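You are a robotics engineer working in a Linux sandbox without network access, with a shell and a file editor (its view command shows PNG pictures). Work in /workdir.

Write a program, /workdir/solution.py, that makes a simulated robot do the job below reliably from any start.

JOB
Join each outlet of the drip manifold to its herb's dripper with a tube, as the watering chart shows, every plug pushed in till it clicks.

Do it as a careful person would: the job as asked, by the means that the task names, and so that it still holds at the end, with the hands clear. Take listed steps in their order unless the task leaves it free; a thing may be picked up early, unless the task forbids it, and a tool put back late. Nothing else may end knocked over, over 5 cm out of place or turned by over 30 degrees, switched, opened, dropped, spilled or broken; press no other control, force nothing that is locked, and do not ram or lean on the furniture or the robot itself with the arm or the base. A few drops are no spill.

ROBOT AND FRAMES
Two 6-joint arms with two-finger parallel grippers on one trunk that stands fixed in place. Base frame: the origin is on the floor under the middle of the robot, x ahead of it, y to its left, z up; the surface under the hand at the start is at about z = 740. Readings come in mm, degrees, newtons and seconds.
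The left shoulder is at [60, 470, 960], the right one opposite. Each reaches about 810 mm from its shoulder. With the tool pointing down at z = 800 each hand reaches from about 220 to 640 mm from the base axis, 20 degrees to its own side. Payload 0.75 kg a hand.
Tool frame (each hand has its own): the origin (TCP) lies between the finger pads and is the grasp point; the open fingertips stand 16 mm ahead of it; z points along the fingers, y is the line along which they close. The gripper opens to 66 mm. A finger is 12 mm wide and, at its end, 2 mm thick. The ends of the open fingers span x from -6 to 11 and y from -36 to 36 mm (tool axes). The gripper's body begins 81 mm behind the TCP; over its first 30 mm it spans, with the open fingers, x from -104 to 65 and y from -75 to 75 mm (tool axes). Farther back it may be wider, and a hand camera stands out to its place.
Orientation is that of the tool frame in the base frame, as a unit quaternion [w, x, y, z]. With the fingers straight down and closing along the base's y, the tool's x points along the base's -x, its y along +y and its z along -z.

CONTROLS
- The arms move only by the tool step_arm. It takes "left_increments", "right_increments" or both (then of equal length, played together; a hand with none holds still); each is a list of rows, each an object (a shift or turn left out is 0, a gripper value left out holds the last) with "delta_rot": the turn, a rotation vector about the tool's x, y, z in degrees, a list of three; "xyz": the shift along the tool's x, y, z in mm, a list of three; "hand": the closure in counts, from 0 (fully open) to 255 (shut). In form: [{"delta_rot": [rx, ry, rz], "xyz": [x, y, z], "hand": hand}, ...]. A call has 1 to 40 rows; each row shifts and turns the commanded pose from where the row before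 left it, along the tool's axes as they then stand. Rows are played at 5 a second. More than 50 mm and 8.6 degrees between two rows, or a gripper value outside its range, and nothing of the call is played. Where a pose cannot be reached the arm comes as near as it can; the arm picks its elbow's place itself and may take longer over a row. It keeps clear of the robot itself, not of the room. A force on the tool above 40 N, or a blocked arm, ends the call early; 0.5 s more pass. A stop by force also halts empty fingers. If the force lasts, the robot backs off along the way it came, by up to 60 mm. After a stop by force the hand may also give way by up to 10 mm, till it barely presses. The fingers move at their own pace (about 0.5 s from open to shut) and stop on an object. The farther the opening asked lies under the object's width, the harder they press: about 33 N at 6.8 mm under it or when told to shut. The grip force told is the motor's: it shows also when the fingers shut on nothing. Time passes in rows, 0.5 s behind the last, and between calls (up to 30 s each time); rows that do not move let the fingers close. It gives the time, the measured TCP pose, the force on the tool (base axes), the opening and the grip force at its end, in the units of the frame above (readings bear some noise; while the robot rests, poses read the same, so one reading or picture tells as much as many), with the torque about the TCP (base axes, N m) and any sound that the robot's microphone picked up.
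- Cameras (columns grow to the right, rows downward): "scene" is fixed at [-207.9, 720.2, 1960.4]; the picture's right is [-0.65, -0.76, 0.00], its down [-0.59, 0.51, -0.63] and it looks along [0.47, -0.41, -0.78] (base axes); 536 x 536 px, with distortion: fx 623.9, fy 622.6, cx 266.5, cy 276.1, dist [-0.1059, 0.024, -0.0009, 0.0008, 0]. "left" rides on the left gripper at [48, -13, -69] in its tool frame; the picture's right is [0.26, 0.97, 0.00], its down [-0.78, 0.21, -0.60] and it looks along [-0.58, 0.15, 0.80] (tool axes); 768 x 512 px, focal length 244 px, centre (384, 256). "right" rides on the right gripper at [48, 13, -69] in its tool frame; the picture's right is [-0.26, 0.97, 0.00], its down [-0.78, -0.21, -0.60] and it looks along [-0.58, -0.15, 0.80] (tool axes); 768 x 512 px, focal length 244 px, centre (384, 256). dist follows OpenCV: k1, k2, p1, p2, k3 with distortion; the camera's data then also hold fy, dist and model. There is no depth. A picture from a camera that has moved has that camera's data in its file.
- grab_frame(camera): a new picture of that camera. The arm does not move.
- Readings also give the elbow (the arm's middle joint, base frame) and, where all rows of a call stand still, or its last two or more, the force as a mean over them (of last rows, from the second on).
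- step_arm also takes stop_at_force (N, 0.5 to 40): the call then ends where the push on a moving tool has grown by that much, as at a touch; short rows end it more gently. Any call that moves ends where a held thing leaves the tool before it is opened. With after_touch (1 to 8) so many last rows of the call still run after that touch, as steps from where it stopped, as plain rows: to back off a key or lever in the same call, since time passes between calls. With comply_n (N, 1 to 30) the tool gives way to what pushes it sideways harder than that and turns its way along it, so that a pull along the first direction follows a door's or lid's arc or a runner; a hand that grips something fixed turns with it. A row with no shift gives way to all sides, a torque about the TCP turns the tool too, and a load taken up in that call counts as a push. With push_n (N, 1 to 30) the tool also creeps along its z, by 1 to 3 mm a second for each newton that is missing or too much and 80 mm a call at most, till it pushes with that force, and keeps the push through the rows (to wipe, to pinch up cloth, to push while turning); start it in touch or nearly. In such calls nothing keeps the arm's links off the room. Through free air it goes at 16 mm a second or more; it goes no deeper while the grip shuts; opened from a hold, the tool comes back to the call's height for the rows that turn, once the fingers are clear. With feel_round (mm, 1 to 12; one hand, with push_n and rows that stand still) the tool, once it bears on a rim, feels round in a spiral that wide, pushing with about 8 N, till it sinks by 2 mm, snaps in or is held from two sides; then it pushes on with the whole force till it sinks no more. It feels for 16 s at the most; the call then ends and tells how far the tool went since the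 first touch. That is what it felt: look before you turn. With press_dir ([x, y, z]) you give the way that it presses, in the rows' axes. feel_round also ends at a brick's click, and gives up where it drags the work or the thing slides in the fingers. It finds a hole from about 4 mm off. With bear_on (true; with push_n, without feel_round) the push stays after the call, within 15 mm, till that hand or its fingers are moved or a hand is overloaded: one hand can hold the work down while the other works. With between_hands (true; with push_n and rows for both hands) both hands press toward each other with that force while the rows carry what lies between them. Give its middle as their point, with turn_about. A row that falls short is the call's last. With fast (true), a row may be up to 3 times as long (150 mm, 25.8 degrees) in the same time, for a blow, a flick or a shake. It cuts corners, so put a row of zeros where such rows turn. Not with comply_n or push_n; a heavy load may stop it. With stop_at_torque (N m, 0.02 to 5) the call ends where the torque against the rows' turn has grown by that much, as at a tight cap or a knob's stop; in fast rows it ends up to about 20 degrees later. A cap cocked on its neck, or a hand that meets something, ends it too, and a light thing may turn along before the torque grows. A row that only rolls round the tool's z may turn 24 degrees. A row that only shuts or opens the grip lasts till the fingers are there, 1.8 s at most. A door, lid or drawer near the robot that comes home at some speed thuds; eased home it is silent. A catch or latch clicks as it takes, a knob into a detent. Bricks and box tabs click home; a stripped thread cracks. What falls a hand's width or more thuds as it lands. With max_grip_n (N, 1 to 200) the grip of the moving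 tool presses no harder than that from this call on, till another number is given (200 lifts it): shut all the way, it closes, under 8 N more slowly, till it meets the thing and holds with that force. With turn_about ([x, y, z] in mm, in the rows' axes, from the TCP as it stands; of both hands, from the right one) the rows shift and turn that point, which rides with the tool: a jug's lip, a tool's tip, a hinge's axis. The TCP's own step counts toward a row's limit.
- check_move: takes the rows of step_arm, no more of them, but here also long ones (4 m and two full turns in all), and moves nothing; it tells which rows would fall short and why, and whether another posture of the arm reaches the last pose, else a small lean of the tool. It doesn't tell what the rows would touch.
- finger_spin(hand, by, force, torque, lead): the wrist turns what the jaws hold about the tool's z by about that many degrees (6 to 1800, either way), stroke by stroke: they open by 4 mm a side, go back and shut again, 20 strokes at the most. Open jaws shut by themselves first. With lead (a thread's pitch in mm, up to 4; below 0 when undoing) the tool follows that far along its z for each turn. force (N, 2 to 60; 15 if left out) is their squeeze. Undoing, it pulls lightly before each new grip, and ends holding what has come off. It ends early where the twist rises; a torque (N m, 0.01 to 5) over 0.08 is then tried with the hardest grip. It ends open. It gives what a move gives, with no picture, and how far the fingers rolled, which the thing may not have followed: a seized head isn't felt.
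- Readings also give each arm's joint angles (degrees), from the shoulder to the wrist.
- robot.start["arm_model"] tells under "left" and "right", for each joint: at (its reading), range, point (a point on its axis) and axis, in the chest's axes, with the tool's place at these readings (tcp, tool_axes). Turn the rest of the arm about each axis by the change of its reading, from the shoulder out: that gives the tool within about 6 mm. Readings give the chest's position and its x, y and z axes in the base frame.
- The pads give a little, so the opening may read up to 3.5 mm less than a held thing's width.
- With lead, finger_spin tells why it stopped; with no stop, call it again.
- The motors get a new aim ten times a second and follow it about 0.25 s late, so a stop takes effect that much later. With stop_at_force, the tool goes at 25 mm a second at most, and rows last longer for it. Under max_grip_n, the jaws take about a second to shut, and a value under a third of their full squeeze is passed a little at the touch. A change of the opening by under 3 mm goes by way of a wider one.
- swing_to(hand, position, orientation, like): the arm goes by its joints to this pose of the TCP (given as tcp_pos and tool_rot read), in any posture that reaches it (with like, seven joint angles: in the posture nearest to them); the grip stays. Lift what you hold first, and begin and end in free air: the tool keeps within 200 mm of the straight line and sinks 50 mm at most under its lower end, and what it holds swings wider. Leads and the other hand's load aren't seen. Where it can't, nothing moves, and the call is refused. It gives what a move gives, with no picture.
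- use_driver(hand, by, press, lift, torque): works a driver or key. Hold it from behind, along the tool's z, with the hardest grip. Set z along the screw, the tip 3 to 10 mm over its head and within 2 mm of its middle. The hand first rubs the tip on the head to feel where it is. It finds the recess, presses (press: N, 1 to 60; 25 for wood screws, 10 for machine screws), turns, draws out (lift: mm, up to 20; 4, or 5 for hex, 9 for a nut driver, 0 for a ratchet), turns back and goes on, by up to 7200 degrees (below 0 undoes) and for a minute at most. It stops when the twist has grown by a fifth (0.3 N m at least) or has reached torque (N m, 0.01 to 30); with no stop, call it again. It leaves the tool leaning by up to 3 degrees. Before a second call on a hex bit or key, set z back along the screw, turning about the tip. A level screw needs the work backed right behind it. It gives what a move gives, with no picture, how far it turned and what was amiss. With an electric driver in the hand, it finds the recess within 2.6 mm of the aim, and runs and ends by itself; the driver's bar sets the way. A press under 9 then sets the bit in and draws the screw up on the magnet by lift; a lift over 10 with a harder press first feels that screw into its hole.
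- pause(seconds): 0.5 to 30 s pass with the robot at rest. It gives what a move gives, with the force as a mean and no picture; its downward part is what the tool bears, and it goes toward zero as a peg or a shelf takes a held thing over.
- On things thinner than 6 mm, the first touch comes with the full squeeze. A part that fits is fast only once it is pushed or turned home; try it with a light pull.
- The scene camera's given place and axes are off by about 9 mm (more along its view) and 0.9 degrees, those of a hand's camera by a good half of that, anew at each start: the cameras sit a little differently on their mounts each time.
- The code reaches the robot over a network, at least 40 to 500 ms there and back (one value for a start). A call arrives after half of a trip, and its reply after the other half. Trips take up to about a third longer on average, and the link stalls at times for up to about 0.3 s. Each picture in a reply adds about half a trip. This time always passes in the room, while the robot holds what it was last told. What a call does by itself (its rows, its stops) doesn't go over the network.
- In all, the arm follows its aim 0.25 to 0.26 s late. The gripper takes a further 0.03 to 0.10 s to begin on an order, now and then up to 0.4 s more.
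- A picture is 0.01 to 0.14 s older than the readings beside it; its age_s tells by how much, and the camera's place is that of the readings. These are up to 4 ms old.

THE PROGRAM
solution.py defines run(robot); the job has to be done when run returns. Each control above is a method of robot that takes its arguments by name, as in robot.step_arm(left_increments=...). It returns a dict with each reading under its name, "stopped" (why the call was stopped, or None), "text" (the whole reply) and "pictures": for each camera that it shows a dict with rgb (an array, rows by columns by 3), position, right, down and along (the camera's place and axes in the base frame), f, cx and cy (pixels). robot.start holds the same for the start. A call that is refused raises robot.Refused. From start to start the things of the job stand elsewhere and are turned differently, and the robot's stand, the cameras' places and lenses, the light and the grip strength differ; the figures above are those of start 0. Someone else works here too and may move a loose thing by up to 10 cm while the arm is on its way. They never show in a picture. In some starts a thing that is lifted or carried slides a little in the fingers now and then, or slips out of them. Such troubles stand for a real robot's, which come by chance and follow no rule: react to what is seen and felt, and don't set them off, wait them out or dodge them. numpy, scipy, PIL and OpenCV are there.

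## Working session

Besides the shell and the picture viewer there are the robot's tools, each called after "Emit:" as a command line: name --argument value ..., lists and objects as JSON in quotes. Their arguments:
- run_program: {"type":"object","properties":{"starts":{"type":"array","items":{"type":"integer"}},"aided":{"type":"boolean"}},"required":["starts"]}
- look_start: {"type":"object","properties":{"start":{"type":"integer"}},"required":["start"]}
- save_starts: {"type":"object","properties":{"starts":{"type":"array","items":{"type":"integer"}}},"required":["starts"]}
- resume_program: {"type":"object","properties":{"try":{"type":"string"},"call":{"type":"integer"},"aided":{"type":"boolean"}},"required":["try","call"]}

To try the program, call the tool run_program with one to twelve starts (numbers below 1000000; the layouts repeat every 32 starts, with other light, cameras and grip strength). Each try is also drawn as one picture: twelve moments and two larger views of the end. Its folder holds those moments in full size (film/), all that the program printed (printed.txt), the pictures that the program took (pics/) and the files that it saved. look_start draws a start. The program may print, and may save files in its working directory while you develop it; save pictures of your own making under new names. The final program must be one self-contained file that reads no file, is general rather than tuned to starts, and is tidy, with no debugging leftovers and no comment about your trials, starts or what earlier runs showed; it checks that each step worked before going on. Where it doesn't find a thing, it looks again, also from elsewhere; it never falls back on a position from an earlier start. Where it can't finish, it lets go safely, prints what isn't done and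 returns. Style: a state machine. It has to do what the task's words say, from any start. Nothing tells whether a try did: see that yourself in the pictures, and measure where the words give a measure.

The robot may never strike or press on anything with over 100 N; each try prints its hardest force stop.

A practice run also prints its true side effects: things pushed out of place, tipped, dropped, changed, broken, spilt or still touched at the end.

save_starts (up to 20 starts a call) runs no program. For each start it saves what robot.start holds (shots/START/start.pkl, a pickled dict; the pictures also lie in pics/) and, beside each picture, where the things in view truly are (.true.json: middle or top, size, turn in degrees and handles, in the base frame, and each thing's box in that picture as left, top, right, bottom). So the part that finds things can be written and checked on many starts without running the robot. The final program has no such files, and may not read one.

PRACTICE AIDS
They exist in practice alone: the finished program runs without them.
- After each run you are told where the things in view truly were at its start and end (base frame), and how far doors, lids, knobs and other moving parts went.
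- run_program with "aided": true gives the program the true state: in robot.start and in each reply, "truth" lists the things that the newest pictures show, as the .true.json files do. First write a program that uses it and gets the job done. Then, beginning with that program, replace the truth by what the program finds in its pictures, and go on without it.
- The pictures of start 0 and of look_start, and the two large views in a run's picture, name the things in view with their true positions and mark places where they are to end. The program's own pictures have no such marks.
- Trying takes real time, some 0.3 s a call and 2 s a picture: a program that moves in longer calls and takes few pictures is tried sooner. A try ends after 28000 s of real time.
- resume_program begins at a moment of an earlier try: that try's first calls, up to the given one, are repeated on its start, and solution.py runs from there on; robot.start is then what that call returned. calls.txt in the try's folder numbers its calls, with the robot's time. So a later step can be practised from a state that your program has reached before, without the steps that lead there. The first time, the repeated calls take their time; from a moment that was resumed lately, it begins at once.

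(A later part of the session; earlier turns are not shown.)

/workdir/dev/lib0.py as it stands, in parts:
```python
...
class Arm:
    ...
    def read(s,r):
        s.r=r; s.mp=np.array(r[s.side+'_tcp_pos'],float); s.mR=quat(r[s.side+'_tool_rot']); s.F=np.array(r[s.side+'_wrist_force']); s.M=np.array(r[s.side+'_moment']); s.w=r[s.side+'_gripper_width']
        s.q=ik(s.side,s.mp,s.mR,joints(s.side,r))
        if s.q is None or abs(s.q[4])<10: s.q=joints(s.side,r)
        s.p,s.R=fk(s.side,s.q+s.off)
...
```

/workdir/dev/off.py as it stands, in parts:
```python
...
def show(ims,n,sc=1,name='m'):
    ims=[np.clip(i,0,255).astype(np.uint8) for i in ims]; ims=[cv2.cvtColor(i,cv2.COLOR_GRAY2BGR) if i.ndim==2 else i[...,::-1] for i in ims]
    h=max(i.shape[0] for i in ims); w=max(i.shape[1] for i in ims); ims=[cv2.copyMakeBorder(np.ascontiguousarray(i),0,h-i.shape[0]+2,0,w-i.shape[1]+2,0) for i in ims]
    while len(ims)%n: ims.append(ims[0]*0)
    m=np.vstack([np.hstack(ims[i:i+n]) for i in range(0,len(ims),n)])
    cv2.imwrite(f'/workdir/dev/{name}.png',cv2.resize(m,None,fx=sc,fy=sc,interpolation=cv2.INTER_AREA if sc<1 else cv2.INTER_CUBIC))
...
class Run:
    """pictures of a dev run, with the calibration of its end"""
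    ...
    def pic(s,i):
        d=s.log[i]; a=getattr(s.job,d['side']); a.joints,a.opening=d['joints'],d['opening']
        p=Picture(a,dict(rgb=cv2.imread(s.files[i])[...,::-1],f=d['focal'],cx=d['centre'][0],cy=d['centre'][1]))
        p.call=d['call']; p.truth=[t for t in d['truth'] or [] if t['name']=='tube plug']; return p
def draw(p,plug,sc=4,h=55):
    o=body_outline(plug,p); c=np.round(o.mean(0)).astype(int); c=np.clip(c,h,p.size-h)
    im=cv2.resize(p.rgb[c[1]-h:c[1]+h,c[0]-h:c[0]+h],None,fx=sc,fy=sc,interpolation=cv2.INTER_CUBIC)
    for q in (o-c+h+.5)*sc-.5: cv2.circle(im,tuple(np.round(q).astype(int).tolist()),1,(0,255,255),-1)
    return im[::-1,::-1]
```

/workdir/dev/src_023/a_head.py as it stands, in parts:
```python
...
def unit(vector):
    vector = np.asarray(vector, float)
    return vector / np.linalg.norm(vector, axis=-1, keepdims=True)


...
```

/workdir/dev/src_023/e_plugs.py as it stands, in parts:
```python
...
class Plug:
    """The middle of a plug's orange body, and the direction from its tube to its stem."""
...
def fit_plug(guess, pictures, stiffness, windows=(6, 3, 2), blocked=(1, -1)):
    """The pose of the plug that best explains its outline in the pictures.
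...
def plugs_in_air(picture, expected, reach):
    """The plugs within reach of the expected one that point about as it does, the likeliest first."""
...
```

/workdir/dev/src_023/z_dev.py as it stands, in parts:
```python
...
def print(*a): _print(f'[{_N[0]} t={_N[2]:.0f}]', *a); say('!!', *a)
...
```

```bash
cd /workdir/dev/src; cat m_job.py
```

```text
# ------------------------------------------------------------------------------------- poses

GRIP_ABOVE_MIDDLE, GRIP_PITCHES = 4.5, (50, 55, 60)
EASY_SLANT, MOST_LEAN = 25, 50
STEM_TIP = PLUG_LENGTH / 2 + STEM_LENGTH

# A view is the place of the hand, and the azimuth and pitch of its fingers.
TABLE_VIEWS = {"left": [((380, 420, 1000), -15, 2), ((490, 420, 1000), -15, 10)],
               "right": [((380, -250, 1000), 15, 2), ((490, -250, 1000), 15, 10)]}
MIDDLE_VIEWS = {"left": [((335, 130, 1020), -20, -2), ((430, 190, 1030), -35, 10)],
                "right": [((335, -20, 1020), 20, -2), ((430, -50, 1030), 35, 10)]}
ROW_VIEWS = {"left": [((470, 250, 930), -65, 35), ((410, 120, 980), -15, 16), ((440, 110, 960), -15, 40)],
             "right": [((470, -120, 930), 65, 35), ((390, 20, 950), 35, 28), ((430, 50, 960), 25, 50)]}
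LABEL_VIEWS = {"left": ((370, 130, 890), -15, 55), "right": ((370, 10, 890), 15, 55)}
CHART_VIEW = ((380, 0, 960), 8, 72)
VIEW_SHIFTS = ((0, 0, 0), (-30, 35, 20), (25, -35, 25), (-45, -20, 45))


def view_pose(view, shift=(0, 0, 0)):
    place, azimuth, pitch = view
    return np.add(place, shift, dtype=float), pointing(azimuth, pitch)


def shifted(pose, shift):
    return pose[0] + shift, pose[1]


def first_reachable(arm, poses, least_bend=LEAST_WRIST_BEND):
    for pose in poses:
        if arm.reaches(*pose, least_bend):
            return pose
    raise Setback(f"the {arm.side} arm has no pose for the next step")


def ideal_grips():
    """Plugs in the tool frame, as the hand would like to hold them."""
    axes = [about_y(pitch) @ UP for pitch in GRIP_PITCHES]
    return [Plug(GRIP_POINT + GRIP_ABOVE_MIDDLE * axis, axis) for axis in axes]


def upright(grip, middle, azimuth, pitch=None):
    """The tool pose that has the held plug at this place: upright, unless a pitch is given."""
    axes = pointing(azimuth, grip.pitch if pitch is None else pitch)
    return middle - axes @ grip.middle, axes


def approaches(arm, grips, row, number, most_slant=90):
    """Those grips and azimuths with which the arm gets a plug into the socket, the best first."""
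    seat = row.sockets()[number] + SEAT_HEIGHT * UP
    options = sorted((rank + 2 * index, index, slant) for index in range(len(grips))
                     for rank, slant in enumerate(row.slants) if slant <= most_slant)
    for _, index, slant in options:
        grip, azimuth = grips[index], row.azimuth + 90 - arm.sign * slant
        if row.pitches[0] < grip.pitch < row.pitches[1] and all(
                arm.reaches(*upright(grip, seat + shift, azimuth), bend)
                for shift, bend in ((0, LEAST_WRIST_BEND), (12 * heading(azimuth), 0),
                                    (70 * UP - 40 * heading(azimuth), 0))):
            yield grip, azimuth


def take_pose(arm, grip, plug, azimuth, gap):
    """The pose for gripping a hanging plug as it leans, or this far short of that."""
    lean = turn_of(aligning(-UP, plug.axis))
    lean *= min(1, MOST_LEAN / max(norm(lean), 1))

    def pose(tilt, side, short):
        axes = tilt @ pointing(side, grip.pitch)
        return plug.middle - short * tilt @ heading(side) - axes @ grip.middle, axes

    for share, side in product((1, 0.75, 0.5, 0), azimuth + arm.sign * np.array([0, 15, -15, 30])):
        if all(arm.reaches(*pose(turn(share * lean), side, short), 0) for short in (0, 25, gap)):
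            return pose(turn(share * lean), side, gap)
    raise Setback(f"the {arm.side} arm does not reach the hanging plug")


def high_pose(arm):
    """A pose from which the far plug of the held tube hangs free, in reach of the other hand."""
    height, pitch = (1170, 15) if arm.by_plug else (1195, 45)
    return first_reachable(arm, ((np.array([305.0, arm.sign * aside, height]), pointing(-35 * arm.sign, pitch))
                                 for aside in range(0, 200, 15)))


def escort_pose(arm, middle):
    """A pose that keeps the held end high, and the tube slack, while its other plug is here."""
    azimuth = azimuth_of(middle - arm.shoulder)
    spans = (((120, 170), (160, 150), (200, 120), (240, 100)) if arm.by_plug else
             ((80, 240), (120, 230), (160, 215), (195, 195), (230, 170), (260, 130)))
    return first_reachable(arm, ((middle + rise * UP - back * heading(azimuth), pointing(azimuth, pitch))
                                 for back, rise in spans
                                 for pitch in ((25, 35, 45, 55) if arm.by_plug else (45, 55, 65, 75))))


def park(arm):
    """Takes the empty hand back, up and out to its own side."""
    home = np.array([340.0, 50 + 300 * arm.sign, 1030]), pointing(-15 * arm.sign, 15)
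    if norm(arm.position - home[0]) > 30:
        back = shifted(arm.pose, -70 * arm.axes[:, 2])
        raised = shifted(back, max(950 - back[0][2], 0) * UP)
        arm.move(*(pose for pose in (back, raised) if pose[0][2] < 1100 and arm.reaches(*pose, 0)), home)


# --------------------------------------------------------------------------------------- job

MOST_SETBACKS, MOST_REPEATS, MOST_CHECKS = 14, 3, 4


class State(Enum):
    SURVEY = auto()
    CHOOSE = auto()
    FETCH = auto()
    PRESENT = auto()
    SWAP = auto()
    TAKE = auto()
    CARRY = auto()
    INSERT = auto()
    RECOVER = auto()
    REGRIP = auto()
    LET_GO = auto()
    CHECK = auto()
    DONE = auto()


class Job:
    """The state machine. Each state's method does its step, checks it and gives the next state."""

    def __init__(self, robot):
        self.robot = robot
        self.left, self.right = Arm(robot, "left"), Arm(robot, "right")
        self.left.partner, self.right.partner = self.right, self.left
        self.outlets, self.drippers = outlet_row(), dripper_row()
        self.links, self.chart_stand = {}, None
        self.outlet, self.holder, self.inserter = None, self.left, self.right
        self.hanging = None
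        self.setbacks = self.repeats = self.checks = 0
        self.abandoned = set()
        self.steps = {state: getattr(self, state.name.lower()) for state in State if state is not State.DONE}

    def run(self, state=State.SURVEY):
        while state is not State.DONE:
            state = self.advance(state)
        self.report()

    def advance(self, state):
        try:
            return self.steps[state]()
        except (Setback, self.robot.Refused) as setback:
            print(f"{state.name}: {setback}")
            self.setbacks += 1
            self.repeats += 1
            if self.setbacks > MOST_SETBACKS + 3:
                return State.DONE
            stuck = self.setbacks >= MOST_SETBACKS or self.repeats > MOST_REPEATS
            return State.LET_GO if stuck else State.RECOVER

    def report(self):
        if not self.links:
            print("Not done: the chart and the sockets were not made out, so no tube is plugged in.")
        for outlet, dripper in sorted(self.links.items()):
            if outlet not in self.outlets.taken or dripper not in self.drippers.taken:
                print(f"Not done: outlet {outlet + 1} is not joined to its dripper.")

    # ---- where the work on the present tube stands

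    @property
    def ends(self):
        """The row and number of the tube's two sockets, in the order in which they are plugged."""
        return (self.drippers, self.links[self.outlet]), (self.outlets, self.outlet)

    @property
    def plugged(self):
        return [(row, number) for row, number in self.ends if number in row.taken]

    @property
    def loaded(self):
        return [arm for arm in (self.inserter, self.holder) if arm.holds]

    def socket_for(self, arm):
        return self.ends[1 if self.plugged or arm is self.holder else 0]

    def grips_well(self, arm):
        """Whether the plug sits so in the hand that it can be pushed all the way into its socket."""
        above_middle = (arm.load.middle - GRIP_POINT) @ arm.load.axis
        return above_middle > -2 and any(approaches(arm, [arm.load], *self.socket_for(arm)))

    def azimuth_for(self, arm):
        if not self.grips_well(arm):
            raise Setback(f"the plug does not get to its socket as it sits in the {arm.side} hand")
        return next(approaches(arm, [arm.load], *self.socket_for(arm)))[1]

    def next_step(self):
        """The step that follows from what is plugged in and what the hands hold."""
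        if not self.links:
            return State.SURVEY
        if self.outlet is None or len(self.plugged) == 2:
            return State.CHOOSE
        if not self.loaded:
            return State.FETCH
        if len(self.loaded) == 1:
            return State.CARRY if self.plugged and self.loaded[0].by_plug else State.PRESENT
        does_both = any(approaches(self.inserter, ideal_grips(), self.outlets, self.outlet, EASY_SLANT))
        return State.CARRY if self.inserter.by_plug and (self.holder.by_plug or does_both) else State.SWAP

    def require_hold(self, *arms):
        for arm in arms:
            if not arm.holds:
                raise Setback(f"the {'plug' if arm.by_plug else 'tube'} has slipped from the {arm.side} hand")

    # ---- the states

    def survey(self):
        """Calibrates the hands on the sockets, and reads the chart and the labels."""
        shift = VIEW_SHIFTS[self.setbacks % len(VIEW_SHIFTS)]
        arms = self.right, self.left
        pictures = {arm: [] for arm in arms}
        for arm in arms:
            arm.offsets, arm.tool_shift = np.zeros(6), np.zeros(3)
        play({arm: [{"hand": 0}] for arm in arms})
        for index in range(2):
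            travel({arm: view_pose(TABLE_VIEWS[arm.side][index], shift) for arm in arms})
            for arm in arms:
                pictures[arm].append(arm.look())
        for arm in arms:
            calibrate_colours(arm, pictures[arm])
            calibrate_mount(arm, pictures[arm] + [Picture(arm, self.robot.start["pictures"][arm.side])])
        labels = []
        for arm in arms:
            for view in ROW_VIEWS[arm.side] + [LABEL_VIEWS[arm.side]]:
                arm.move(view_pose(view, shift))
                pictures[arm].append(arm.look())
            labels.append(pictures[arm].pop())
            if arm is self.right:
                arm.move(view_pose(CHART_VIEW, shift))
                chart = arm.look()
            park(arm)
        calibrate_joints(arms, [self.outlets, self.drippers], sum(pictures.values(), []))
        for picture in labels + [chart]:
            picture.place()
        self.chart_stand = find_chart(chart)
        self.links = match_labels(chart_words(chart, self.chart_stand), labels, self.drippers)
        return State.CHOOSE

    def choose(self):
        """Picks the next link. Each hand works outward from the middle, so no tube is in its way."""
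        outlet_of = {dripper: outlet for outlet, dripper in self.links.items()}
        for dripper in (3, 4, 5, 2, 1, 0):
            self.outlet = outlet_of[dripper]
            if len(self.plugged) < 2 and self.outlet not in self.abandoned:
                self.inserter = self.right if dripper >= 3 else self.left
                self.holder = self.inserter.partner
                self.setbacks = self.repeats = 0
                return self.next_step()
        self.outlet = None
        return State.CHECK

    def picks_in(self, picture, around=None, reach=np.inf):
        """A way to grip the tube of each loose plug in the picture."""
        rows = self.outlets, self.drippers
        obstacles = Obstacles(rows, self.chart_stand)
        seated = [picture.project(row.sockets()[n] + SEAT_HEIGHT * UP) for row in rows for n in row.taken]
        picks = [plan_pick(picture.arm, picture, plug, obstacles)
                 for plug in plugs_on_table(picture, around, reach)
                 if obstacles.clearance(plug.middle[None]) > 3
                 and all(norm(picture.project(plug.middle) - pixel) > 12 for pixel in seated)]
        return [pick for pick in picks if pick]

    def search(self):
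        """The hand that has found a loose tube, and its way to grip it."""
        places = [(self.holder, TABLE_VIEWS), (self.holder, MIDDLE_VIEWS),
                  (self.inserter, MIDDLE_VIEWS), (self.inserter, TABLE_VIEWS)]
        if self.plugged:
            places = [(self.right, MIDDLE_VIEWS), (self.left, MIDDLE_VIEWS)]
        elif self.setbacks:
            places.insert(0, places.pop(1))
        for arm, views in places:
            park(arm.partner)
            arm.open_to(FULL_OPENING)
            picks = []
            for view in views[arm.side]:
                arm.move(view_pose(view, VIEW_SHIFTS[self.repeats % len(VIEW_SHIFTS)]))
                picks += self.picks_in(arm.look())
                if any(pick.cost < 0.8 for pick in picks):
                    break
            if picks:
                picks.sort(key=lambda pick: pick.cost + pick.point[0] / 400)
                return arm, picks[self.repeats // 2 % len(picks)]
        raise Setback("no tube is found that can be gripped")

    def fetch(self):
        """A hand grips a tube a little behind one of its plugs and lifts it."""
        arm, pick = self.search()
        for gap, reach in ((90, 60), (25, 12)):
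            arm.move(pick.pose(gap))
            picks = self.picks_in(arm.look(), pick.plug.middle, reach)
            if not picks and gap == 90:
                raise Setback("the tube is not where it was")
            pick = min(picks, default=pick, key=lambda new: new.cost + norm(new.point - pick.point) / 20)
        arm.open_to(pick.opening)
        arm.settle(*pick.pose(12), tolerance=1.5)
        for _ in range(3):
            arm.move(pick.pose(-12), step=3, stop_at_force=6)
            if (arm.position + FINGER_TIP * arm.axes[:, 2])[2] < TABLE_Z + 3:
                break
        arm.open_to(0)
        arm.load, arm.by_plug = pick.plug.seen_from(*arm.pose), False
        if not arm.holds:
            raise Setback("the fingers have not shut on one tube")
        risen = first_reachable(arm, (shifted(pick.pose(0), [-back, 0, 200]) for back in (20, 60, 120)), 0)
        high = first_reachable(arm, ((np.array([330, risen[0][1], height]), pointing(-25 * arm.sign, 30))
                                     for height in (1170, 1130, 1090)), 0)
        arm.move(pick.pose(40), risen, high, step=30)
        self.require_hold(arm)
        self.repeats = 0
        return State.PRESENT

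    def present(self):
        """The hand that holds the tube lets the next plug hang where the other hand can take it."""
        giver = self.loaded[0]
        if self.plugged:
            outlet, dripper = self.outlets.sockets()[self.outlet], self.drippers.sockets()[self.links[self.outlet]]
            pitch = 75 - np.degrees(np.arctan2(12.5 - giver.load.middle[2], giver.load.middle[0]))
            axes = pointing(-65 * giver.sign, pitch)
            place = np.array([outlet[0] - 65, 0.65 * dripper[1] + 0.35 * outlet[1], 915])
            pose = first_reachable(giver, ((place + [0, giver.sign * aside, 0] - axes @ giver.load.middle, axes)
                                           for aside in range(0, 200, 15)), 0)
            self.hanging = Plug(pose[0] + axes @ giver.load.middle, -UP)
            above = first_reachable(giver, (shifted(pose, [0, giver.sign * aside, 90])
                                            for aside in range(0, 100, 15)), 0)
            giver.move(above, pose, step=25)
        else:
            pose = high_pose(giver)
            self.hanging = Plug(pose[0] + 60 * heading(-35 * giver.sign) - 220 * UP, -UP)
            giver.move(pose, step=30)
        self.require_hold(giver)
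        return State.TAKE

    def swap(self):
        """The hand with the plug goes up and the other lets the tube go, so that its plug hangs."""
        upper, lower = sorted(self.loaded, key=lambda arm: arm.by_plug, reverse=True)
        travel(*({arm: (np.array([x, y * arm.sign, z]), pointing(-45 * arm.sign, 40))
                  for arm, (x, y, z) in zip((upper, lower), places)}
                 for places in (((330, 70, 1050), (305, 120, 1130)), ((305, 40, 1170), (330, 110, 1030)))), step=25)
        self.require_hold(upper)
        lower.open_to(50)
        park(lower)
        return State.PRESENT

    def take(self):
        """The free hand grips the hanging plug, which it has seen from two sides."""
        giver = self.loaded[0]
        arm, plug = giver.partner, self.hanging
        grip, _ = next(approaches(arm, ideal_grips(), *self.socket_for(arm)), (ideal_grips()[0], None))
        azimuth = -75 * arm.sign

        def side_pose(gap):
            return first_reachable(arm, (upright(grip, plug.middle - gap * heading(side), side)
                                         for side in azimuth - arm.sign * np.array([25, 18, -25])), 0)

        arm.open_to(FULL_OPENING)
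        for shift in ((0, 0, 35), (-45, 0, 65), (20, 0, 85), (-30, 0, 0)):
            arm.move(shifted(side_pose(130), shift))
            self.require_hold(giver)
            found = [seen for seen in plugs_in_air(arm.look(), plug, 60 if self.plugged else 130)
                     if seen.middle[2] > 865]
            if found:
                plug = found[0]
                break
        else:
            raise Setback("no hanging plug is found")
        arm.move(side_pose(55), step=25)
        views = [sight_still_plug(arm, Plug(plug.middle, unit(2 * plug.axis - UP)), 50)]
        for gap in (25, 0, 0, 0, 0):
            arm.move(take_pose(arm, grip, merged(views), azimuth, gap), step=15)
            views = [views[0], sight_plug(arm, merged(views), 30)]
            plug = merged(views)
            if gap:
                arm.open_to(44)
            elif norm((plug.seen_from(*arm.pose).middle - grip.middle) * [1, 0.5, 1]) < 3:
                break
        else:
            raise Setback("the plug does not come between the fingers")
        expected = plug.seen_from(*arm.pose)
        arm.open_to(0)
        expected = Plug(expected.middle * [1, 0, 1], unit(expected.axis * [1, 0, 1]))
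        arm.load, arm.by_plug = plug_in_hand(arm.look(), expected), True
        if not arm.holds:
            raise Setback("the fingers have not shut on the plug")
        if self.plugged:
            giver.open_to(36)
            park(giver)
        self.repeats = 0
        return self.next_step()

    def way_to(self, arm, row, number, azimuth, start):
        """Places on the way from start to near a socket, round the tubes that are plugged in."""
        top = row.sockets()[number]
        near = top + (75 * UP - 45 * heading(azimuth) if row is self.drippers else 90 * UP - 30 * heading(azimuth))
        if norm((start - top)[:2]) < 70 and start[2] < near[2] + 30:
            return [near]
        if row is self.outlets:
            return [np.array([top[0] - 75, near[1], max(near[2] + 15, start[2] - 40)]), near]
        taken = [each.sockets()[n][1] for each in (self.outlets, self.drippers) for n in each.taken]
        aside = arm.sign * max(arm.sign * y + 60 for y in taken + [top[1] - 20 * arm.sign])
        return [np.array([self.outlets.middle[0] - 70, aside, 950]), np.array([near[0], aside, 925]), near]

    def carry(self):
        """The plug is brought near its socket; a hand that holds the other end comes along."""
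        arms = self.loaded
        arm = arms[0]
        row, number = self.socket_for(arm)
        azimuth = self.azimuth_for(arm)
        if len(arms) == 1:
            park(arm.partner)
        legs = []
        if len(arms) == 2 and arms[1].position[2] < arm.position[2]:
            legs.append({arms[1]: shifted(arms[1].pose, [0, 70 * arms[1].sign, 30])})
        pitch = 38 - 9 * self.repeats if row is self.outlets else None
        for place in self.way_to(arm, row, number, azimuth, arm.load.carried_by(*arm.pose).middle):
            if row is self.outlets:
                place = place - 15 * self.repeats * heading(azimuth)
            legs.append({arm: upright(arm.load, place, azimuth, pitch),
                         **{escort: escort_pose(escort, place) for escort in arms[1:]}})
        travel(*legs, step=25)
        self.require_hold(*arms)
        return State.INSERT

    def insert(self):
        """The hand pushes its plug into the socket till it clicks, and lets go."""
        arm = self.loaded[0]
        row, number = self.socket_for(arm)
        pictures = [arm.look()]
        arm.load = plug_in_hand(pictures[0], arm.load)
        if row is self.outlets:
            before = row.sockets()[number]
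            follow_manifold(pictures[0], row)
            if norm(row.sockets()[number] - before) > 20:
                return State.CARRY
        azimuth = self.azimuth_for(arm)
        top = socket_top(pictures, row, row.sockets()[number], 10)

        def over(height, back=0):
            return upright(arm.load, top + (STEM_TIP + height) * UP - back * heading(azimuth), azimuth)

        arm.move(over(20, 12), step=15)
        pictures.append(arm.look())
        self.require_hold(arm)
        arm.load = plug_in_hand(pictures[-1], arm.load)
        top = socket_top(pictures, row, top, 8)
        for tolerance in (1.5, 2, 3):
            arm.move(over(14), over(5), step=6)
            arm.poise(-UP)
            if norm((arm.load.carried_by(*arm.pose).along(STEM_TIP) - top)[:2]) < tolerance:
                break
            arm.move(over(20, 12), step=15)
        else:
            raise Setback(f"the plug does not come to rest over the {row.name}")
        reply = play({arm: [{}] * 5}, push_n=15, feel_round=6, press_dir=(arm.axes.T @ -UP).tolist())
        arm.aim = arm.joints.copy()
        if "snap" not in str(reply.get("heard")):
            arm.move(shifted(arm.pose, 40 * UP), step=10)
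            arm.load.quality = 0
            raise Setback("the plug has not clicked")
        row.taken.add(number)
        self.repeats = 0
        arm.open_to(row.finger_room)
        arm.move(shifted(arm.pose, 12 * UP - 40 * heading(azimuth)), step=10)
        arm.move(shifted(arm.pose, 40 * UP - 60 * heading(azimuth)))
        return self.next_step()

    def recover(self):
        """Hands that have lost their hold get out of the way, and the work goes on from there."""
        self.inserter.rest(1)
        for arm in (self.inserter, self.holder):
            if not arm.holds:
                arm.open_to(max(arm.opening, 27))
                park(arm)
        state = self.next_step()
        if state is State.CARRY and not self.grips_well(self.loaded[0]):
            return State.LET_GO if self.plugged else State.REGRIP
        return state

    def regrip(self):
        """A plug that has turned or slid too far in the fingers is let hang, to be taken anew."""
        arm, escort = self.loaded
        azimuth, front = -60 * arm.sign, np.array([340, 35 * arm.sign, 1000])
        way = self.way_to(arm, *self.socket_for(arm), azimuth, front)
        way = way[-2::-1] if arm.position[0] > way[0][0] + 30 else []
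        travel(*({arm: upright(arm.load, place, azimuth, 50), escort: escort_pose(escort, place)} for place in way),
               {arm: upright(arm.load, front, azimuth, 50), escort: high_pose(escort)}, step=25)
        arm.open_to(44)
        park(arm)
        return State.PRESENT

    def let_go(self):
        """Lays down what the hands hold, to begin this tube anew or to leave it undone."""
        self.repeats = 0
        for arm in self.loaded:
            y = 50 + 300 * arm.sign
            if self.plugged or len(self.loaded) == 2:
                y = arm.position[1]
            else:
                arm.move((np.array([330, y, 1100]), pointing(-25 * arm.sign, 30)),
                         (np.array([520, y, 960]), pointing(-15 * arm.sign, 25)), step=30)
            if len(self.loaded) == 1:
                arm.move((np.array([335, y, 805]), pointing(-25 * arm.sign, 20)), step=20)
            arm.open_to(36)
            park(arm)
        if self.setbacks >= MOST_SETBACKS:
            if self.outlet is None:
                return State.DONE
            self.abandoned.add(self.outlet)
            self.outlet = None
        return State.RECOVER

    def check(self):
        """Looks whether every plug still sits in its socket; links that have come apart are redone."""
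        self.checks += 1
        rows = self.outlets, self.drippers
        unseen = {(row, number) for row in rows for number in row.taken}
        x, y = self.outlets.middle
        for arm in (self.left, self.right):
            park(arm.partner)
            arm.open_to(FULL_OPENING)
            for view in (((x - 100, y + 60 * arm.sign, 900), -15 * arm.sign, 35),
                         ((x - 20, y + 230 * arm.sign, 1000), -50 * arm.sign, 25)):
                arm.move(view_pose(view))
                picture = arm.look()
                unseen = {(row, number) for row, number in unseen if not sits_in(picture, row.sockets()[number])}
        park(self.right)
        print("unseen", [(row.name, number) for row, number in unseen])
        return State.DONE


def run(robot):
    Job(robot).run()
```

```bash
cd /workdir; for d in runs/023_start*; do echo $d; tail -n 1 $d/printed.txt; stat -c '%y' $d/log.pkl; done; cat dev/lg.py; cat dev/tk.py; cat dev/m4.py; cat dev/top.py
```

```text
runs/023_start0
taken [2, 5] [3, 4, 5] calls 293 pics 94 t 466 real 1639
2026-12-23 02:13:36.140849381 +0000
runs/023_start1
taken [2, 5] [3, 4] calls 298 pics 83 t 464 real 1539
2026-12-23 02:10:36.852841819 +0000
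runs/023_start10
taken [0, 2, 4, 5] [1, 2, 3, 4, 5] calls 457 pics 132 t 771 real 2272
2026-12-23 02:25:19.840879062 +0000
runs/023_start11
taken [2, 5] [3, 4] calls 292 pics 93 t 404 real 1371
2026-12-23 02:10:23.616841260 +0000
runs/023_start12
taken [5] [3, 4] calls 198 pics 58 t 352 real 1137
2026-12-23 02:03:58.572825020 +0000
runs/023_start2
taken [0, 2, 3, 4, 5] [1, 2, 3, 4, 5] calls 546 pics 151 t 845 real 2445
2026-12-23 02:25:39.644879897 +0000
runs/023_start3
taken [0, 1, 2, 3, 4, 5] [0, 1, 2, 3, 4, 5] calls 548 pics 145 t 795 real 2312
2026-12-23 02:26:01.552880821 +0000
runs/023_start5
taken [0, 2, 3, 4, 5] [1, 2, 3, 4, 5] calls 494 pics 137 t 692 real 2094
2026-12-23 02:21:08.724868470 +0000
runs/023_start6
taken [5] [3, 4] calls 260 pics 85 t 366 real 1433
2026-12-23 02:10:08.728840632 +0000
runs/023_start7
taken [] [3] calls 157 pics 44 t 232 real 778
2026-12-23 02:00:31.372816281 +0000
runs/023_start8
taken [2, 4, 5] [2, 3, 4, 5] calls 372 pics 109 t 546 real 1890
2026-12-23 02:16:21.904856372 +0000
runs/023_start9
taken [2, 5] [3, 4, 5] calls 499 pics 155 t 840 real 2201
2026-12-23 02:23:05.496873395 +0000
import sys,re,glob
# lg.py run_start from to
L=open(glob.glob('/workdir/runs/'+sys.argv[1].replace('_','_start'))[0]+'/out.txt').read().split('\n')
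rs=[(int(a),int(b)) for a,b in zip(sys.argv[2::2],sys.argv[3::2])]; c=0
for l in L:
    m=re.match(r'(\d+) ',l)
    if m: c=int(m[1])
    if any(a<=c<=b for a,b in rs) and not re.match(r'\d+ t=\d+$',l):
        l=re.sub(r'stopped in row \d+ \(\w+ hand\): ','STOP ',l); l=re.sub(r'; the commanded pose.*','',l); l=re.sub(r'the \w+ tool went since the first touch','went',l); l=re.sub(r' +',' ',l).replace('[ ','[').replace('it sank and bears again, or is held from two sides','sank')
        print(l[:190])
import sys,re,glob
# compact TAKE log: tk.py run_start from to
L=open(glob.glob('/workdir/runs/'+sys.argv[1].replace('_','_start'))[0]+'/out.txt').read().split('\n')
a,b=map(int,sys.argv[2:4]); c=0; out=''
for l in L:
    m=re.match(r'(\d+) ',l)
    if m: c=int(m[1])
    if a<=c<=b:
        l=re.sub(r' +',' ',l).replace('[ ','[').replace(' ]',']')
        if 'PIC' in l: out+='\n'+l.replace(', ',' ')
        elif 'plugs_in_air' in l: out+=' ->'+re.sub(r'\.\d*(?=[ \]])','',l.split('air')[1].split(';')[0].split('exp')[0])
        elif 'plug_in_hand' in l: out+=' ->'+l.split('exp')[0][13:]
        elif l.startswith('=='): out+=' |'+l.split()[1]
        elif l.startswith('!!'): out+=' '+l
        elif re.match(r'\d+ t=\d+ [lr]',l) and len(sys.argv)>4: out+=' {'+re.sub(r'F=\[.*?\] ','',l.split(' ',2)[2])[:50]+'}'
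print(out)
import cv2,sys,numpy as np,glob
# m4.py ncols scale run:ordinal ...
n=int(sys.argv[1]); sc=float(sys.argv[2]); ims=[]
for a in sys.argv[3:]:
    if ':' in a: run,a=a.split(':')
    d=glob.glob(f'/workdir/runs/{run.replace("_","_start")}')[0]
    fs=[f for f in sorted(glob.glob(f'{d}/pics/*.png'),key=lambda f:int(f.split('/')[-1].split('_')[0])) if '/000_' not in f]
    im=cv2.imread(fs[int(a)])[::-1,::-1]
    im=cv2.resize(im,None,fx=sc,fy=sc,interpolation=cv2.INTER_AREA if sc<1 else cv2.INTER_CUBIC)
    cv2.putText(im,f'{run}:{a}',(5,20),0,0.6,(0,255,255),2); ims.append(im)
while len(ims)%n: ims.append(ims[0]*0)
cv2.imwrite('/workdir/dev/m.png',np.vstack([np.hstack(ims[i:i+n]) for i in range(0,len(ims),n)]))
exec(open('off.py').read())
ims=[]
for a in sys.argv[2:]:
    run,n=a.split(':'); R=Run(run.replace('_','_start')); p=R.pic(int(n)); y0=620 if p.arm.side=='left' else 20
    im,sh=p.flatten(np.array([740,y0,743.]),[0,-1.3,0],[-1.3,0,0],400,370); im=np.ascontiguousarray(im); cv2.putText(im,a,(5,20),0,0.6,(255,0,0),2); ims.append(im)
show(ims,int(sys.argv[1]),0.85)
```

```bash
cd /workdir; for d in runs/023_start*; do echo $d; grep -v taken $d/printed.txt | cut -c1-150; done; grep -n "^==" runs/023_start3/out.txt | awk '{print $2,$4,$8}' | tr '\n' ';'
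```

```text
runs/023_start0
[226 t=369] TAKE: the fingers have not shut on the plug
[248 t=400] TAKE: the fingers have not shut on the plug
[268 t=430] TAKE: the fingers have not shut on the plug
[292 t=463] TAKE: the fingers have not shut on the plug
[293 t=466] LET_GO: a move was stopped: stopped in row 9 (left hand): the force on the tool passed its limit at 40 N (the readings are from after the 
[293 t=466] Not done: outlet 1 is not joined to its dripper.
[293 t=466] Not done: outlet 2 is not joined to its dripper.
[293 t=466] Not done: outlet 4 is not joined to its dripper.
[293 t=466] Not done: outlet 5 is not joined to its dripper.
runs/023_start1
[162 t=252] INSERT: the plug does not come to rest over the dripper
[187 t=296] INSERT: the plug does not come to rest over the outlet
[202 t=316] INSERT: the plug does not come to rest over the outlet
[244 t=380] TAKE: no hanging plug is found
[257 t=398] TAKE: no hanging plug is found
[270 t=417] TAKE: no hanging plug is found
[283 t=435] TAKE: no hanging plug is found
[298 t=464] FETCH: the tube is not where it was
[298 t=464] Not done: outlet 1 is not joined to its dripper.
[298 t=464] Not done: outlet 2 is not joined to its dripper.
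[298 t=464] Not done: outlet 4 is not joined to its dripper.
[298 t=464] Not done: outlet 5 is not joined to its dripper.
runs/023_start10
[329] heard thud
[338 t=576] TAKE: no hanging plug is found
[350 t=598] TAKE: the hanging plug is not seen
[363 t=616] TAKE: no hanging plug is found
[375 t=637] TAKE: the hanging plug is not seen
[457 t=771] INSERT: the outlet is not where it was
[457 t=771] Not done: outlet 2 is not joined to its dripper.
[457 t=771] Not done: outlet 4 is not joined to its dripper.
runs/023_start11
[58 t=70] TAKE: the plug does not come between the fingers
[206 t=284] FETCH: the left arm has no way to [ 351. -125.  745.]
[239 t=331] TAKE: the hanging plug is not seen
[257 t=354] TAKE: the hanging plug is not seen
[277 t=381] INSERT: the plug does not get to its socket as it sits in the right hand
[292 t=404] TAKE: the hanging plug is not seen
[292 t=404] Not done: outlet 1 is not joined to its dripper.
[292 t=404] Not done: outlet 2 is not joined to its dripper.
[292 t=404] Not done: outlet 4 is not joined to its dripper.
[292 t=404] Not done: outlet 5 is not joined to its dripper.
runs/023_start12
[160 t=282] INSERT: the plug has not clicked
[163 t=286] CARRY: a move was stopped: stopped in row 4 (right hand): the force on the tool passed its limit at 40 N (the readings are from after the 
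[165 t=289] CARRY: the right arm has no way to [388.  81. 892.]
[167 t=292] CARRY: the right arm has no way to [375.  79. 892.]
[198 t=352] TAKE: the hanging plug is not seen
[198 t=352] Not done: outlet 1 is not joined to its dripper.
[198 t=352] Not done: outlet 2 is not joined to its dripper.
[198 t=352] Not done: outlet 3 is not joined to its dripper.
[198 t=352] Not done: outlet 4 is not joined to its dripper.
[198 t=352] Not done: outlet 5 is not joined to its dripper.
runs/023_start2
[138 t=224] INSERT: the plug has not clicked
[360 t=569] TAKE: the plug does not come between the fingers
[374 t=588] TAKE: the hanging plug is not seen
[395 t=615] TAKE: the hanging plug is not seen
[407 t=634] TAKE: the hanging plug is not seen
[494 t=776] FETCH: the fingers have not shut on one tube
[499 t=784] FETCH: the right arm has no way to [ 305.   15. 1040.]
[514 t=802] FETCH: the fingers have not shut on one tube
[530 t=824] FETCH: the fingers have not shut on one tube
[546 t=845] FETCH: the fingers have not shut on one tube
[546 t=845] Not done: outlet 2 is not joined to its dripper.
runs/023_start3
[96 t=128] INSERT: the plug does not come to rest over the outlet
[147 t=199] INSERT: the dripper is not where it was
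[156 t=221] INSERT: the plug has not clicked
[336 t=487] INSERT: the plug has not clicked
[356 t=521] FETCH: the right arm has no way to [ 380. -250. 1000.]
[360 t=525] FETCH: the right arm has no way to [ 305.   15. 1040.]
[451 t=663] FETCH: the fingers have not shut on one tube
[456 t=670] FETCH: the right arm has no way to [ 305.   15. 1040.]
[548 t=795] unseen [('dripper', 5), ('dripper', 0)]
runs/023_start5
[66 t=84] INSERT: the plug has not clicked
[112 t=148] INSERT: the plug has not clicked
[201 t=288] INSERT: the plug has not clicked
[284 t=406] INSERT: the plug has not clicked
[442 t=632] FETCH: the tube is not where it was
[447 t=639] FETCH: the right arm has no way to [ 305.   15. 1040.]
[462 t=654] FETCH: the tube is not where it was
[478 t=673] FETCH: the tube is not where it was
[494 t=692] FETCH: the tube is not where it was
[494 t=692] Not done: outlet 2 is not joined to its dripper.
runs/023_start6
[78 t=101] TAKE: no hanging plug is found
[129 t=180] INSERT: the plug has not clicked
[181 t=262] INSERT: the plug is not clearly seen between the fingers
[184 t=265] INSERT: the plug does not get to its socket as it sits in the right hand
[205 t=294] INSERT: the plug does not get to its socket as it sits in the right hand
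[247 t=348] TAKE: the hanging plug is not seen
[260 t=366] TAKE: no hanging plug is found
[260 t=366] Not done: outlet 1 is not joined to its dripper.
[260 t=366] Not done: outlet 2 is not joined to its dripper.
[260 t=366] Not done: outlet 3 is not joined to its dripper.
[260 t=366] Not done: outlet 4 is not joined to its dripper.
[260 t=366] Not done: outlet 5 is not joined to its dripper.
runs/023_start7
[96 t=144] INSERT: the plug does not come to rest over the outlet
[111 t=163] INSERT: the plug does not come to rest over the outlet
[126 t=182] INSERT: the plug does not come to rest over the outlet
[130 t=187] INSERT: the outlet is not where it was
[157 t=232] TAKE: the hanging plug is not seen
[157 t=232] Not done: outlet 1 is not joined to its dripper.
[157 t=232] Not done: outlet 2 is not joined to its dripper.
[157 t=232] Not done: outlet 3 is not joined to its dripper.
[157 t=232] Not done: outlet 4 is not joined to its dripper.
[157 t=232] Not done: outlet 5 is not joined to its dripper.
[157 t=232] Not done: outlet 6 is not joined to its dripper.
runs/023_start8
[249 t=358] INSERT: the plug does not come to rest over the outlet
[318 t=460] TAKE: the fingers have not shut on the plug
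[336 t=489] TAKE: the fingers have not shut on the plug
[354 t=517] TAKE: the fingers have not shut on the plug
[372 t=546] TAKE: the fingers have not shut on the plug
[372 t=546] LET_GO: the right arm has no way to [335. 177. 805.]
[372 t=546] Not done: outlet 1 is not joined to its dripper.
[372 t=546] Not done: outlet 2 is not joined to its dripper.
[372 t=546] Not done: outlet 4 is not joined to its dripper.
runs/023_start9
[27 t=43] SURVEY: the outlets and drippers are not all in sight
[57 t=90] SURVEY: the outlets and drippers are not all in sight
[87 t=137] SURVEY: the outlets and drippers are not all in sight
[150 t=239] TAKE: the hanging plug is not seen
[172 t=270] TAKE: the plug does not come between the fingers
[188 t=297] TAKE: the hanging plug is not seen
[254 t=411] INSERT: the plug does not come to rest over the outlet
[422 t=702] INSERT: the plug does not come to rest over the outlet
[437 t=724] INSERT: the plug does not come to rest over the outlet
[453 t=753] INSERT: the plug has not clicked
[455 t=756] CARRY: the right arm has no way to [398.  34. 889.]
[499 t=840] INSERT: the plug has not clicked
[499 t=840] Not done: outlet 1 is not joined to its dripper.
[499 t=840] Not done: outlet 2 is not joined to its dripper.
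[499 t=840] Not done: outlet 4 is not joined to its dripper.
[499 t=840] Not done: outlet 5 is not joined to its dripper.
SURVEY 0 0;CHOOSE 27 102;FETCH 27 102;PRESENT 40 150;TAKE 41 161;CARRY 55 214;INSERT 56 225;PRESENT 65 275;TAKE 66 287;CARRY 82 364;INSERT 84 387;RECOVER 96 436;CARRY 98 443;INSERT 99 447;CHOOSE 114 541;FETCH 114 541;PRESENT 127 583;TAKE 128 596;CARRY 143 672;INSERT 144 686;RECOVER 147 702;CARRY 148 712;INSERT 149 718;RECOVER 156 812;CARRY 157 818;INSERT 158 823;PRESENT 170 950;TAKE 171 963;CARRY 189 1051;INSERT 190 1065;CHOOSE 199 1118;FETCH 199 1118;PRESENT 212 1163;TAKE 213 1177;CARRY 228 1249;INSERT 229 1263;PRESENT 238 1341;TAKE 239 1351;CARRY 255 1407;INSERT 256 1419;CHOOSE 271 1475;FETCH 271 1475;PRESENT 283 1507;TAKE 284 1512;CARRY 298 1547;INSERT 299 1556;PRESENT 308 1594;TAKE 309 1601;CARRY 325 1648;INSERT 326 1659;RECOVER 336 1706;CARRY 338 1710;INSERT 339 1714;CHOOSE 354 1762;FETCH 354 1762;RECOVER 356 1770;FETCH 359 1774;RECOVER 360 1775;FETCH 363 1777;PRESENT 377 1808;TAKE 378 1813;CARRY 392 1842;INSERT 393 1852;PRESENT 402 1907;TAKE 403 1913;CARRY 419 1957;INSERT 420 1972;CHOOSE 432 2016;FETCH 432 2016;RECOVER 451 2040;FETCH 455 2045;RECOVER 456 2046;FETCH 459 2048;PRESENT 475 2079;TAKE 476 2083;CARRY 490 2114;INSERT 491 2126;PRESENT 503 2173;TAKE 504 2178;CARRY 520 2223;INSERT 521 2238;CHOOSE 536 2291;CHECK 536 2291;
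```

```bash
cd /workdir; for d in runs/023_start*; do echo -n "$d: "; grep "^==" $d/out.txt | awk '{printf "%s%s ", substr($2,1,3), ($2=="SWAP"||$2=="REGRIP"||$2=="LET_GO")?"@"$4:""}' | sed 's/CHO/\n   /g; s/FET/F/g; s/PRE TAK/T/g; s/CAR INS/I/g; s/REC/!/g' | tr '\n' '|'; echo; done; python dev/tk.py 023_11 215 292
```

```text
runs/023_start0: SUR |    F T I T I |    F T I T I |    F T I T ! T ! T ! T LET@292 
runs/023_start1: SUR |    F T I T I |    F T SWA@129 T I ! I I ! I ! I |    F T ! T ! T ! T LET@283 ! F 
runs/023_start10: SUR |    F T I T I |    F T I T I |    F T I T I |    F T I T I |    F T ! T ! T ! T LET@375 ! F T I T I 
runs/023_start11: SUR |    F T ! T I T I |    F T I T I |    F ! F T ! T ! T I ! REG@278 T 
runs/023_start12: SUR |    F T I T I |    F T I T I ! CAR ! CAR ! CAR LET@167 ! F T 
runs/023_start2: SUR |    F T I T I |    F T I ! I T I |    F T I T I |    F T I T I |    F T ! T ! T ! T LET@407 ! F T I T I |    F ! F ! F ! F LET@530 ! F 
runs/023_start3: SUR |    F T I T I ! I |    F T I ! I ! I T I |    F T I T I |    F T I T I ! I |    F ! F ! F T I T I |    F ! F ! F T I T I |    CHE 
runs/023_start5: SUR |    F T I ! I T I ! I |    F T SWA@158 T I I ! I |    F T I T I ! I |    F T I T I |    F T I T I |    F ! F ! F ! F LET@478 ! F 
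runs/023_start6: SUR |    F T I T ! T I ! I |    F T I ! I ! REG@185 T I ! REG@206 T I T ! T 
runs/023_start7: SUR |    F T I T I ! I ! I ! I LET@130 ! F T 
runs/023_start8: SUR |    F T I T I |    F T I T I |    F T I T I ! I |    F T I T ! T ! T ! T LET@372 
runs/023_start9: SUR ! SUR ! SUR ! SUR |    F T ! T ! T ! T I T I ! I |    F T I T I |    F T I T I ! I ! I ! CAR LET@455 ! F T I 

215 PIC 68 left
217 PIC 69 left
219 PIC 70 left |PRESENT |TAKE
230 PIC 71 right (362 -48 1025 42) (302 -4 1114 19) -> [356 -17 1025] [56 -3 -83] q=0 
232 PIC 72 right (362 -48 1025 42) (302 -4 1114 19) -> [362 -43 1025] [51 -21 -84] q=0.64
234 PIC 73 right (362 -48 1025 42) (302 -4 1115 19) -> [360 -40 1025] [51 -16 -85] q=0 
236 PIC 74 right (362 -48 1025 42) (302 -4 1115 19) -> 
238 PIC 75 right (362 -48 1025 42) (302 -4 1115 19) ->  !! TAKE: the hanging plug is not seen |RECOVER |PRESENT |TAKE
246 PIC 76 right (368 -43 1028 42) (307 -1 1117 19) -> [363 -19 1030] [57 -1 -83] q=0 
248 PIC 77 right (368 -43 1028 42) (307 0 1117 19) -> 
250 PIC 78 right (368 -43 1028 42) (307 0 1117 19) -> [367 -37 1028] [50 -19 -84] q=0.61
252 PIC 79 right (368 -42 1028 42) (307 0 1117 19) -> [367 -37 1028] [51 -17 -84] q=0.58
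254 PIC 80 right (368 -42 1028 42) (307 0 1117 19) -> 
256 PIC 81 right (368 -42 1028 42) (307 0 1117 19) ->  !! TAKE: the hanging plug is not seen |RECOVER |PRESENT |TAKE
264 PIC 82 right (366 -44 1029 42) (305 -2 1118 19) -> [362 -18 1031] [57 -1 -82] q=0.64
266 PIC 83 right (366 -44 1029 42) (305 -2 1118 20) -> [365 -39 1030] [51 -18 -84] q=0.64
268 PIC 84 right (366 -44 1030 42) (305 -2 1118 20) -> [364 -39 1029] [50 -17 -85] q=0 
270 PIC 85 right (366 -44 1030 42) (305 -2 1118 20) -> [365 -38 1030] [59 -34 -73] q=0.56
273 PIC 86 right (364 -39 1031 41) (305 -2 1118 19) -> [363 -37 1031] [52 -40 -75] q=0.78
275 PIC 87 right (367 -38 1033 42) (305 -2 1118 19) -> [3.6 0. 8.2] pitch 50 q=0.42  |CARRY |INSERT
277 PIC 88 right (490 -139 894 3) (457 -88 1052 27) -> [1.7 0.1 10.6] pitch 82 q=0.64  !! INSERT: the plug does not get to its socket as it sits in the right hand |RECOVER |REGRIP |PRESENT |TAKE
285 PIC 89 right (353 -33 988 34) (306 0 1120 20) -> 
287 PIC 90 right (353 -33 988 34) (306 0 1121 20) -> [354 56 966] [46 -32 -83] q=0 
289 PIC 91 right (354 -28 986 34) (307 1 1121 19) -> 
291 PIC 92 right (356 -24 986 34) (307 2 1121 19) ->  !! TAKE: the hanging plug is not seen !! Not done: outlet 1 is not joined to its dripper. !! Not done: outlet 2 is not joined to its dripper. !! Not done: outlet 4 is not joined to its dripper. !! Not done: outlet 5 is not joined to its dripper.
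```

```bash
cd /workdir/dev; cat > a1.py <<'E'
exec(open('off.py').read())
R=Run('023_start11'); ims=[]
for i in (72,74,75,89,91,92):
    p=R.pic(i); t=[t for t in p.truth if t['centre'][2]>900]; t=min(t,key=lambda t:t['centre'][2])
    exp=Plug(np.array(t['centre'],float),unit([.5,-.2,-.84]))
    pl=fit_plug(exp,[p],lambda q:6*(q.axis-exp.axis),(10,6,3,2))
    print(i,t['centre'],t['tilt'],pl, [ (q.middle,q.axis,round(q.quality,2)) for q in plugs_in_air(p,exp,50)])
    ims.append(draw(p,pl,3,65))
show(ims,3)
E
python a1.py; cat air.py; cat mkair.py
```

```text
72 [362.0, -48.0, 1025.0] 42 Plug(middle=array([ 362.47,  -45.46, 1025.53]), axis=array([ 0.52, -0.22, -0.82]), quality=0.6388888888888888) [(array([ 362.38,  -45.04, 1025.52]), array([ 0.51, -0.23, -0.83]), 0.64), (array([ 362.12,  -44.11, 1025.44]), array([ 0.51, -0.21, -0.84]), 0.64)]
74 [362.0, -48.0, 1025.0] 42 Plug(middle=array([ 362.14,  -42.2 , 1026.4 ]), axis=array([ 0.59, -0.33, -0.73]), quality=0.4722222222222222) []
75 [362.0, -48.0, 1025.0] 42 Plug(middle=array([ 362.23,  -41.44, 1026.24]), axis=array([ 0.61, -0.32, -0.72]), quality=0.4444444444444444) []
89 [353.0, -33.0, 988.0] 34 Plug(middle=array([340.27,  46.74, 973.42]), axis=array([ 0.43, -0.09, -0.9 ]), quality=0.7222222222222222) []
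91 [354.0, -28.0, 986.0] 34 Plug(middle=array([353.78, -28.9 , 986.12]), axis=array([ 0.49, -0.13, -0.87]), quality=0.6388888888888888) [(array([352.83, -28.11, 987.56]), array([ 0.5 , -0.34, -0.79]), 0.92), (array([352.82, -28.1 , 987.55]), array([ 0.5 , -0.34, -0.79]), 0.89)]
92 [356.0, -24.0, 986.0] 34 Plug(middle=array([356.37, -24.03, 986.39]), axis=array([ 0.49, -0.14, -0.86]), quality=0.6666666666666666) [(array([355.49, -23.12, 987.67]), array([ 0.5 , -0.34, -0.79]), 0.92), (array([355.49, -23.14, 987.69]), array([ 0.5 , -0.35, -0.79]), 0.92)]
# evaluates plugs_in_air on logged pictures of aided runs
exec(open('off.py').read())
import re
bad=[];E=[]
for name in sys.argv[1:]:
    R=Run(name); L=open(R.dir+'/out.txt').read().split('\n'); first=False
    for k,l in enumerate(L):
        if l.startswith('== TAKE'): first=True
        m=re.match(r'(\d+) PIC (\d+)',l)
        if m and 'plugs_in_air' in L[k+1]:
            j=R.at(int(m[1])); p=R.pic(int(m[2])); v=re.findall(r"\[([^][]*)\]",L[k+1].split('exp')[1])
            e=Plug(np.fromstring(v[0],sep=' '),unit(np.fromstring(v[1],sep=' ')))
            reach=(60 if e.middle[2]<930 else 120) if first else 40
            t=min(p.truth,key=lambda t:norm(t['centre']-e.middle),default=None)
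            t0=time.time(); f=plugs_in_air(p,e,reach); dt=time.time()-t0
            if f and t:
                d=f[0].middle-t['centre']; s=unit(f[0].middle-p.position); tilt=angle_between(f[0].axis,-UP)
                E.append([d@s,norm(d-(d@s)*s),tilt-t['tilt'],f[0].quality,len(f),dt,norm(f[0].middle-p.position)])
            if not f or not t or norm(d)>22: print(name,m[2],t and (t['centre'],t['tilt']),[(x.middle.round(),round(x.quality,2)) for x in f])
            if f: first=False
E=np.array(E)
for lo,hi in ((0,125),(125,170),(170,400)):
    e=E[(E[:,-1]>lo)&(E[:,-1]<hi)]; print(len(e),np.median(e,0),e.std(0),'minq',e[:,3].min().round(2))
exec(open('off.py').read())
import re
D=[]
for name in sys.argv[1:]:
    R=Run(name); L=open(R.dir+'/out.txt').read().split('\n')
    for k,l in enumerate(L):
        m=re.match(r'(\d+) PIC (\d+)',l)
        if m and 'plugs_in_air' in L[k+1]:
            j=R.at(int(m[1])); p=R.pic(int(m[2])); v=re.findall(r"\[([^][]*)\]",L[k+1].split('exp')[1]); e=np.fromstring(v[0],sep=' ')
            t=min(p.truth,key=lambda t:norm(t['centre']-e),default=None)
            if t and norm(t['centre']-e)<80 and (not D or norm(D[-1][0]['position']-p.position)>8):
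                D.append(({**p.__dict__,'arm':(p.arm.mount,p.arm.side),'rgb':p.rgb.astype(np.float16),'truth':None},t,name,int(m[2])))
pickle.dump(D,open('air.pkl','wb')); print(len(D))
```

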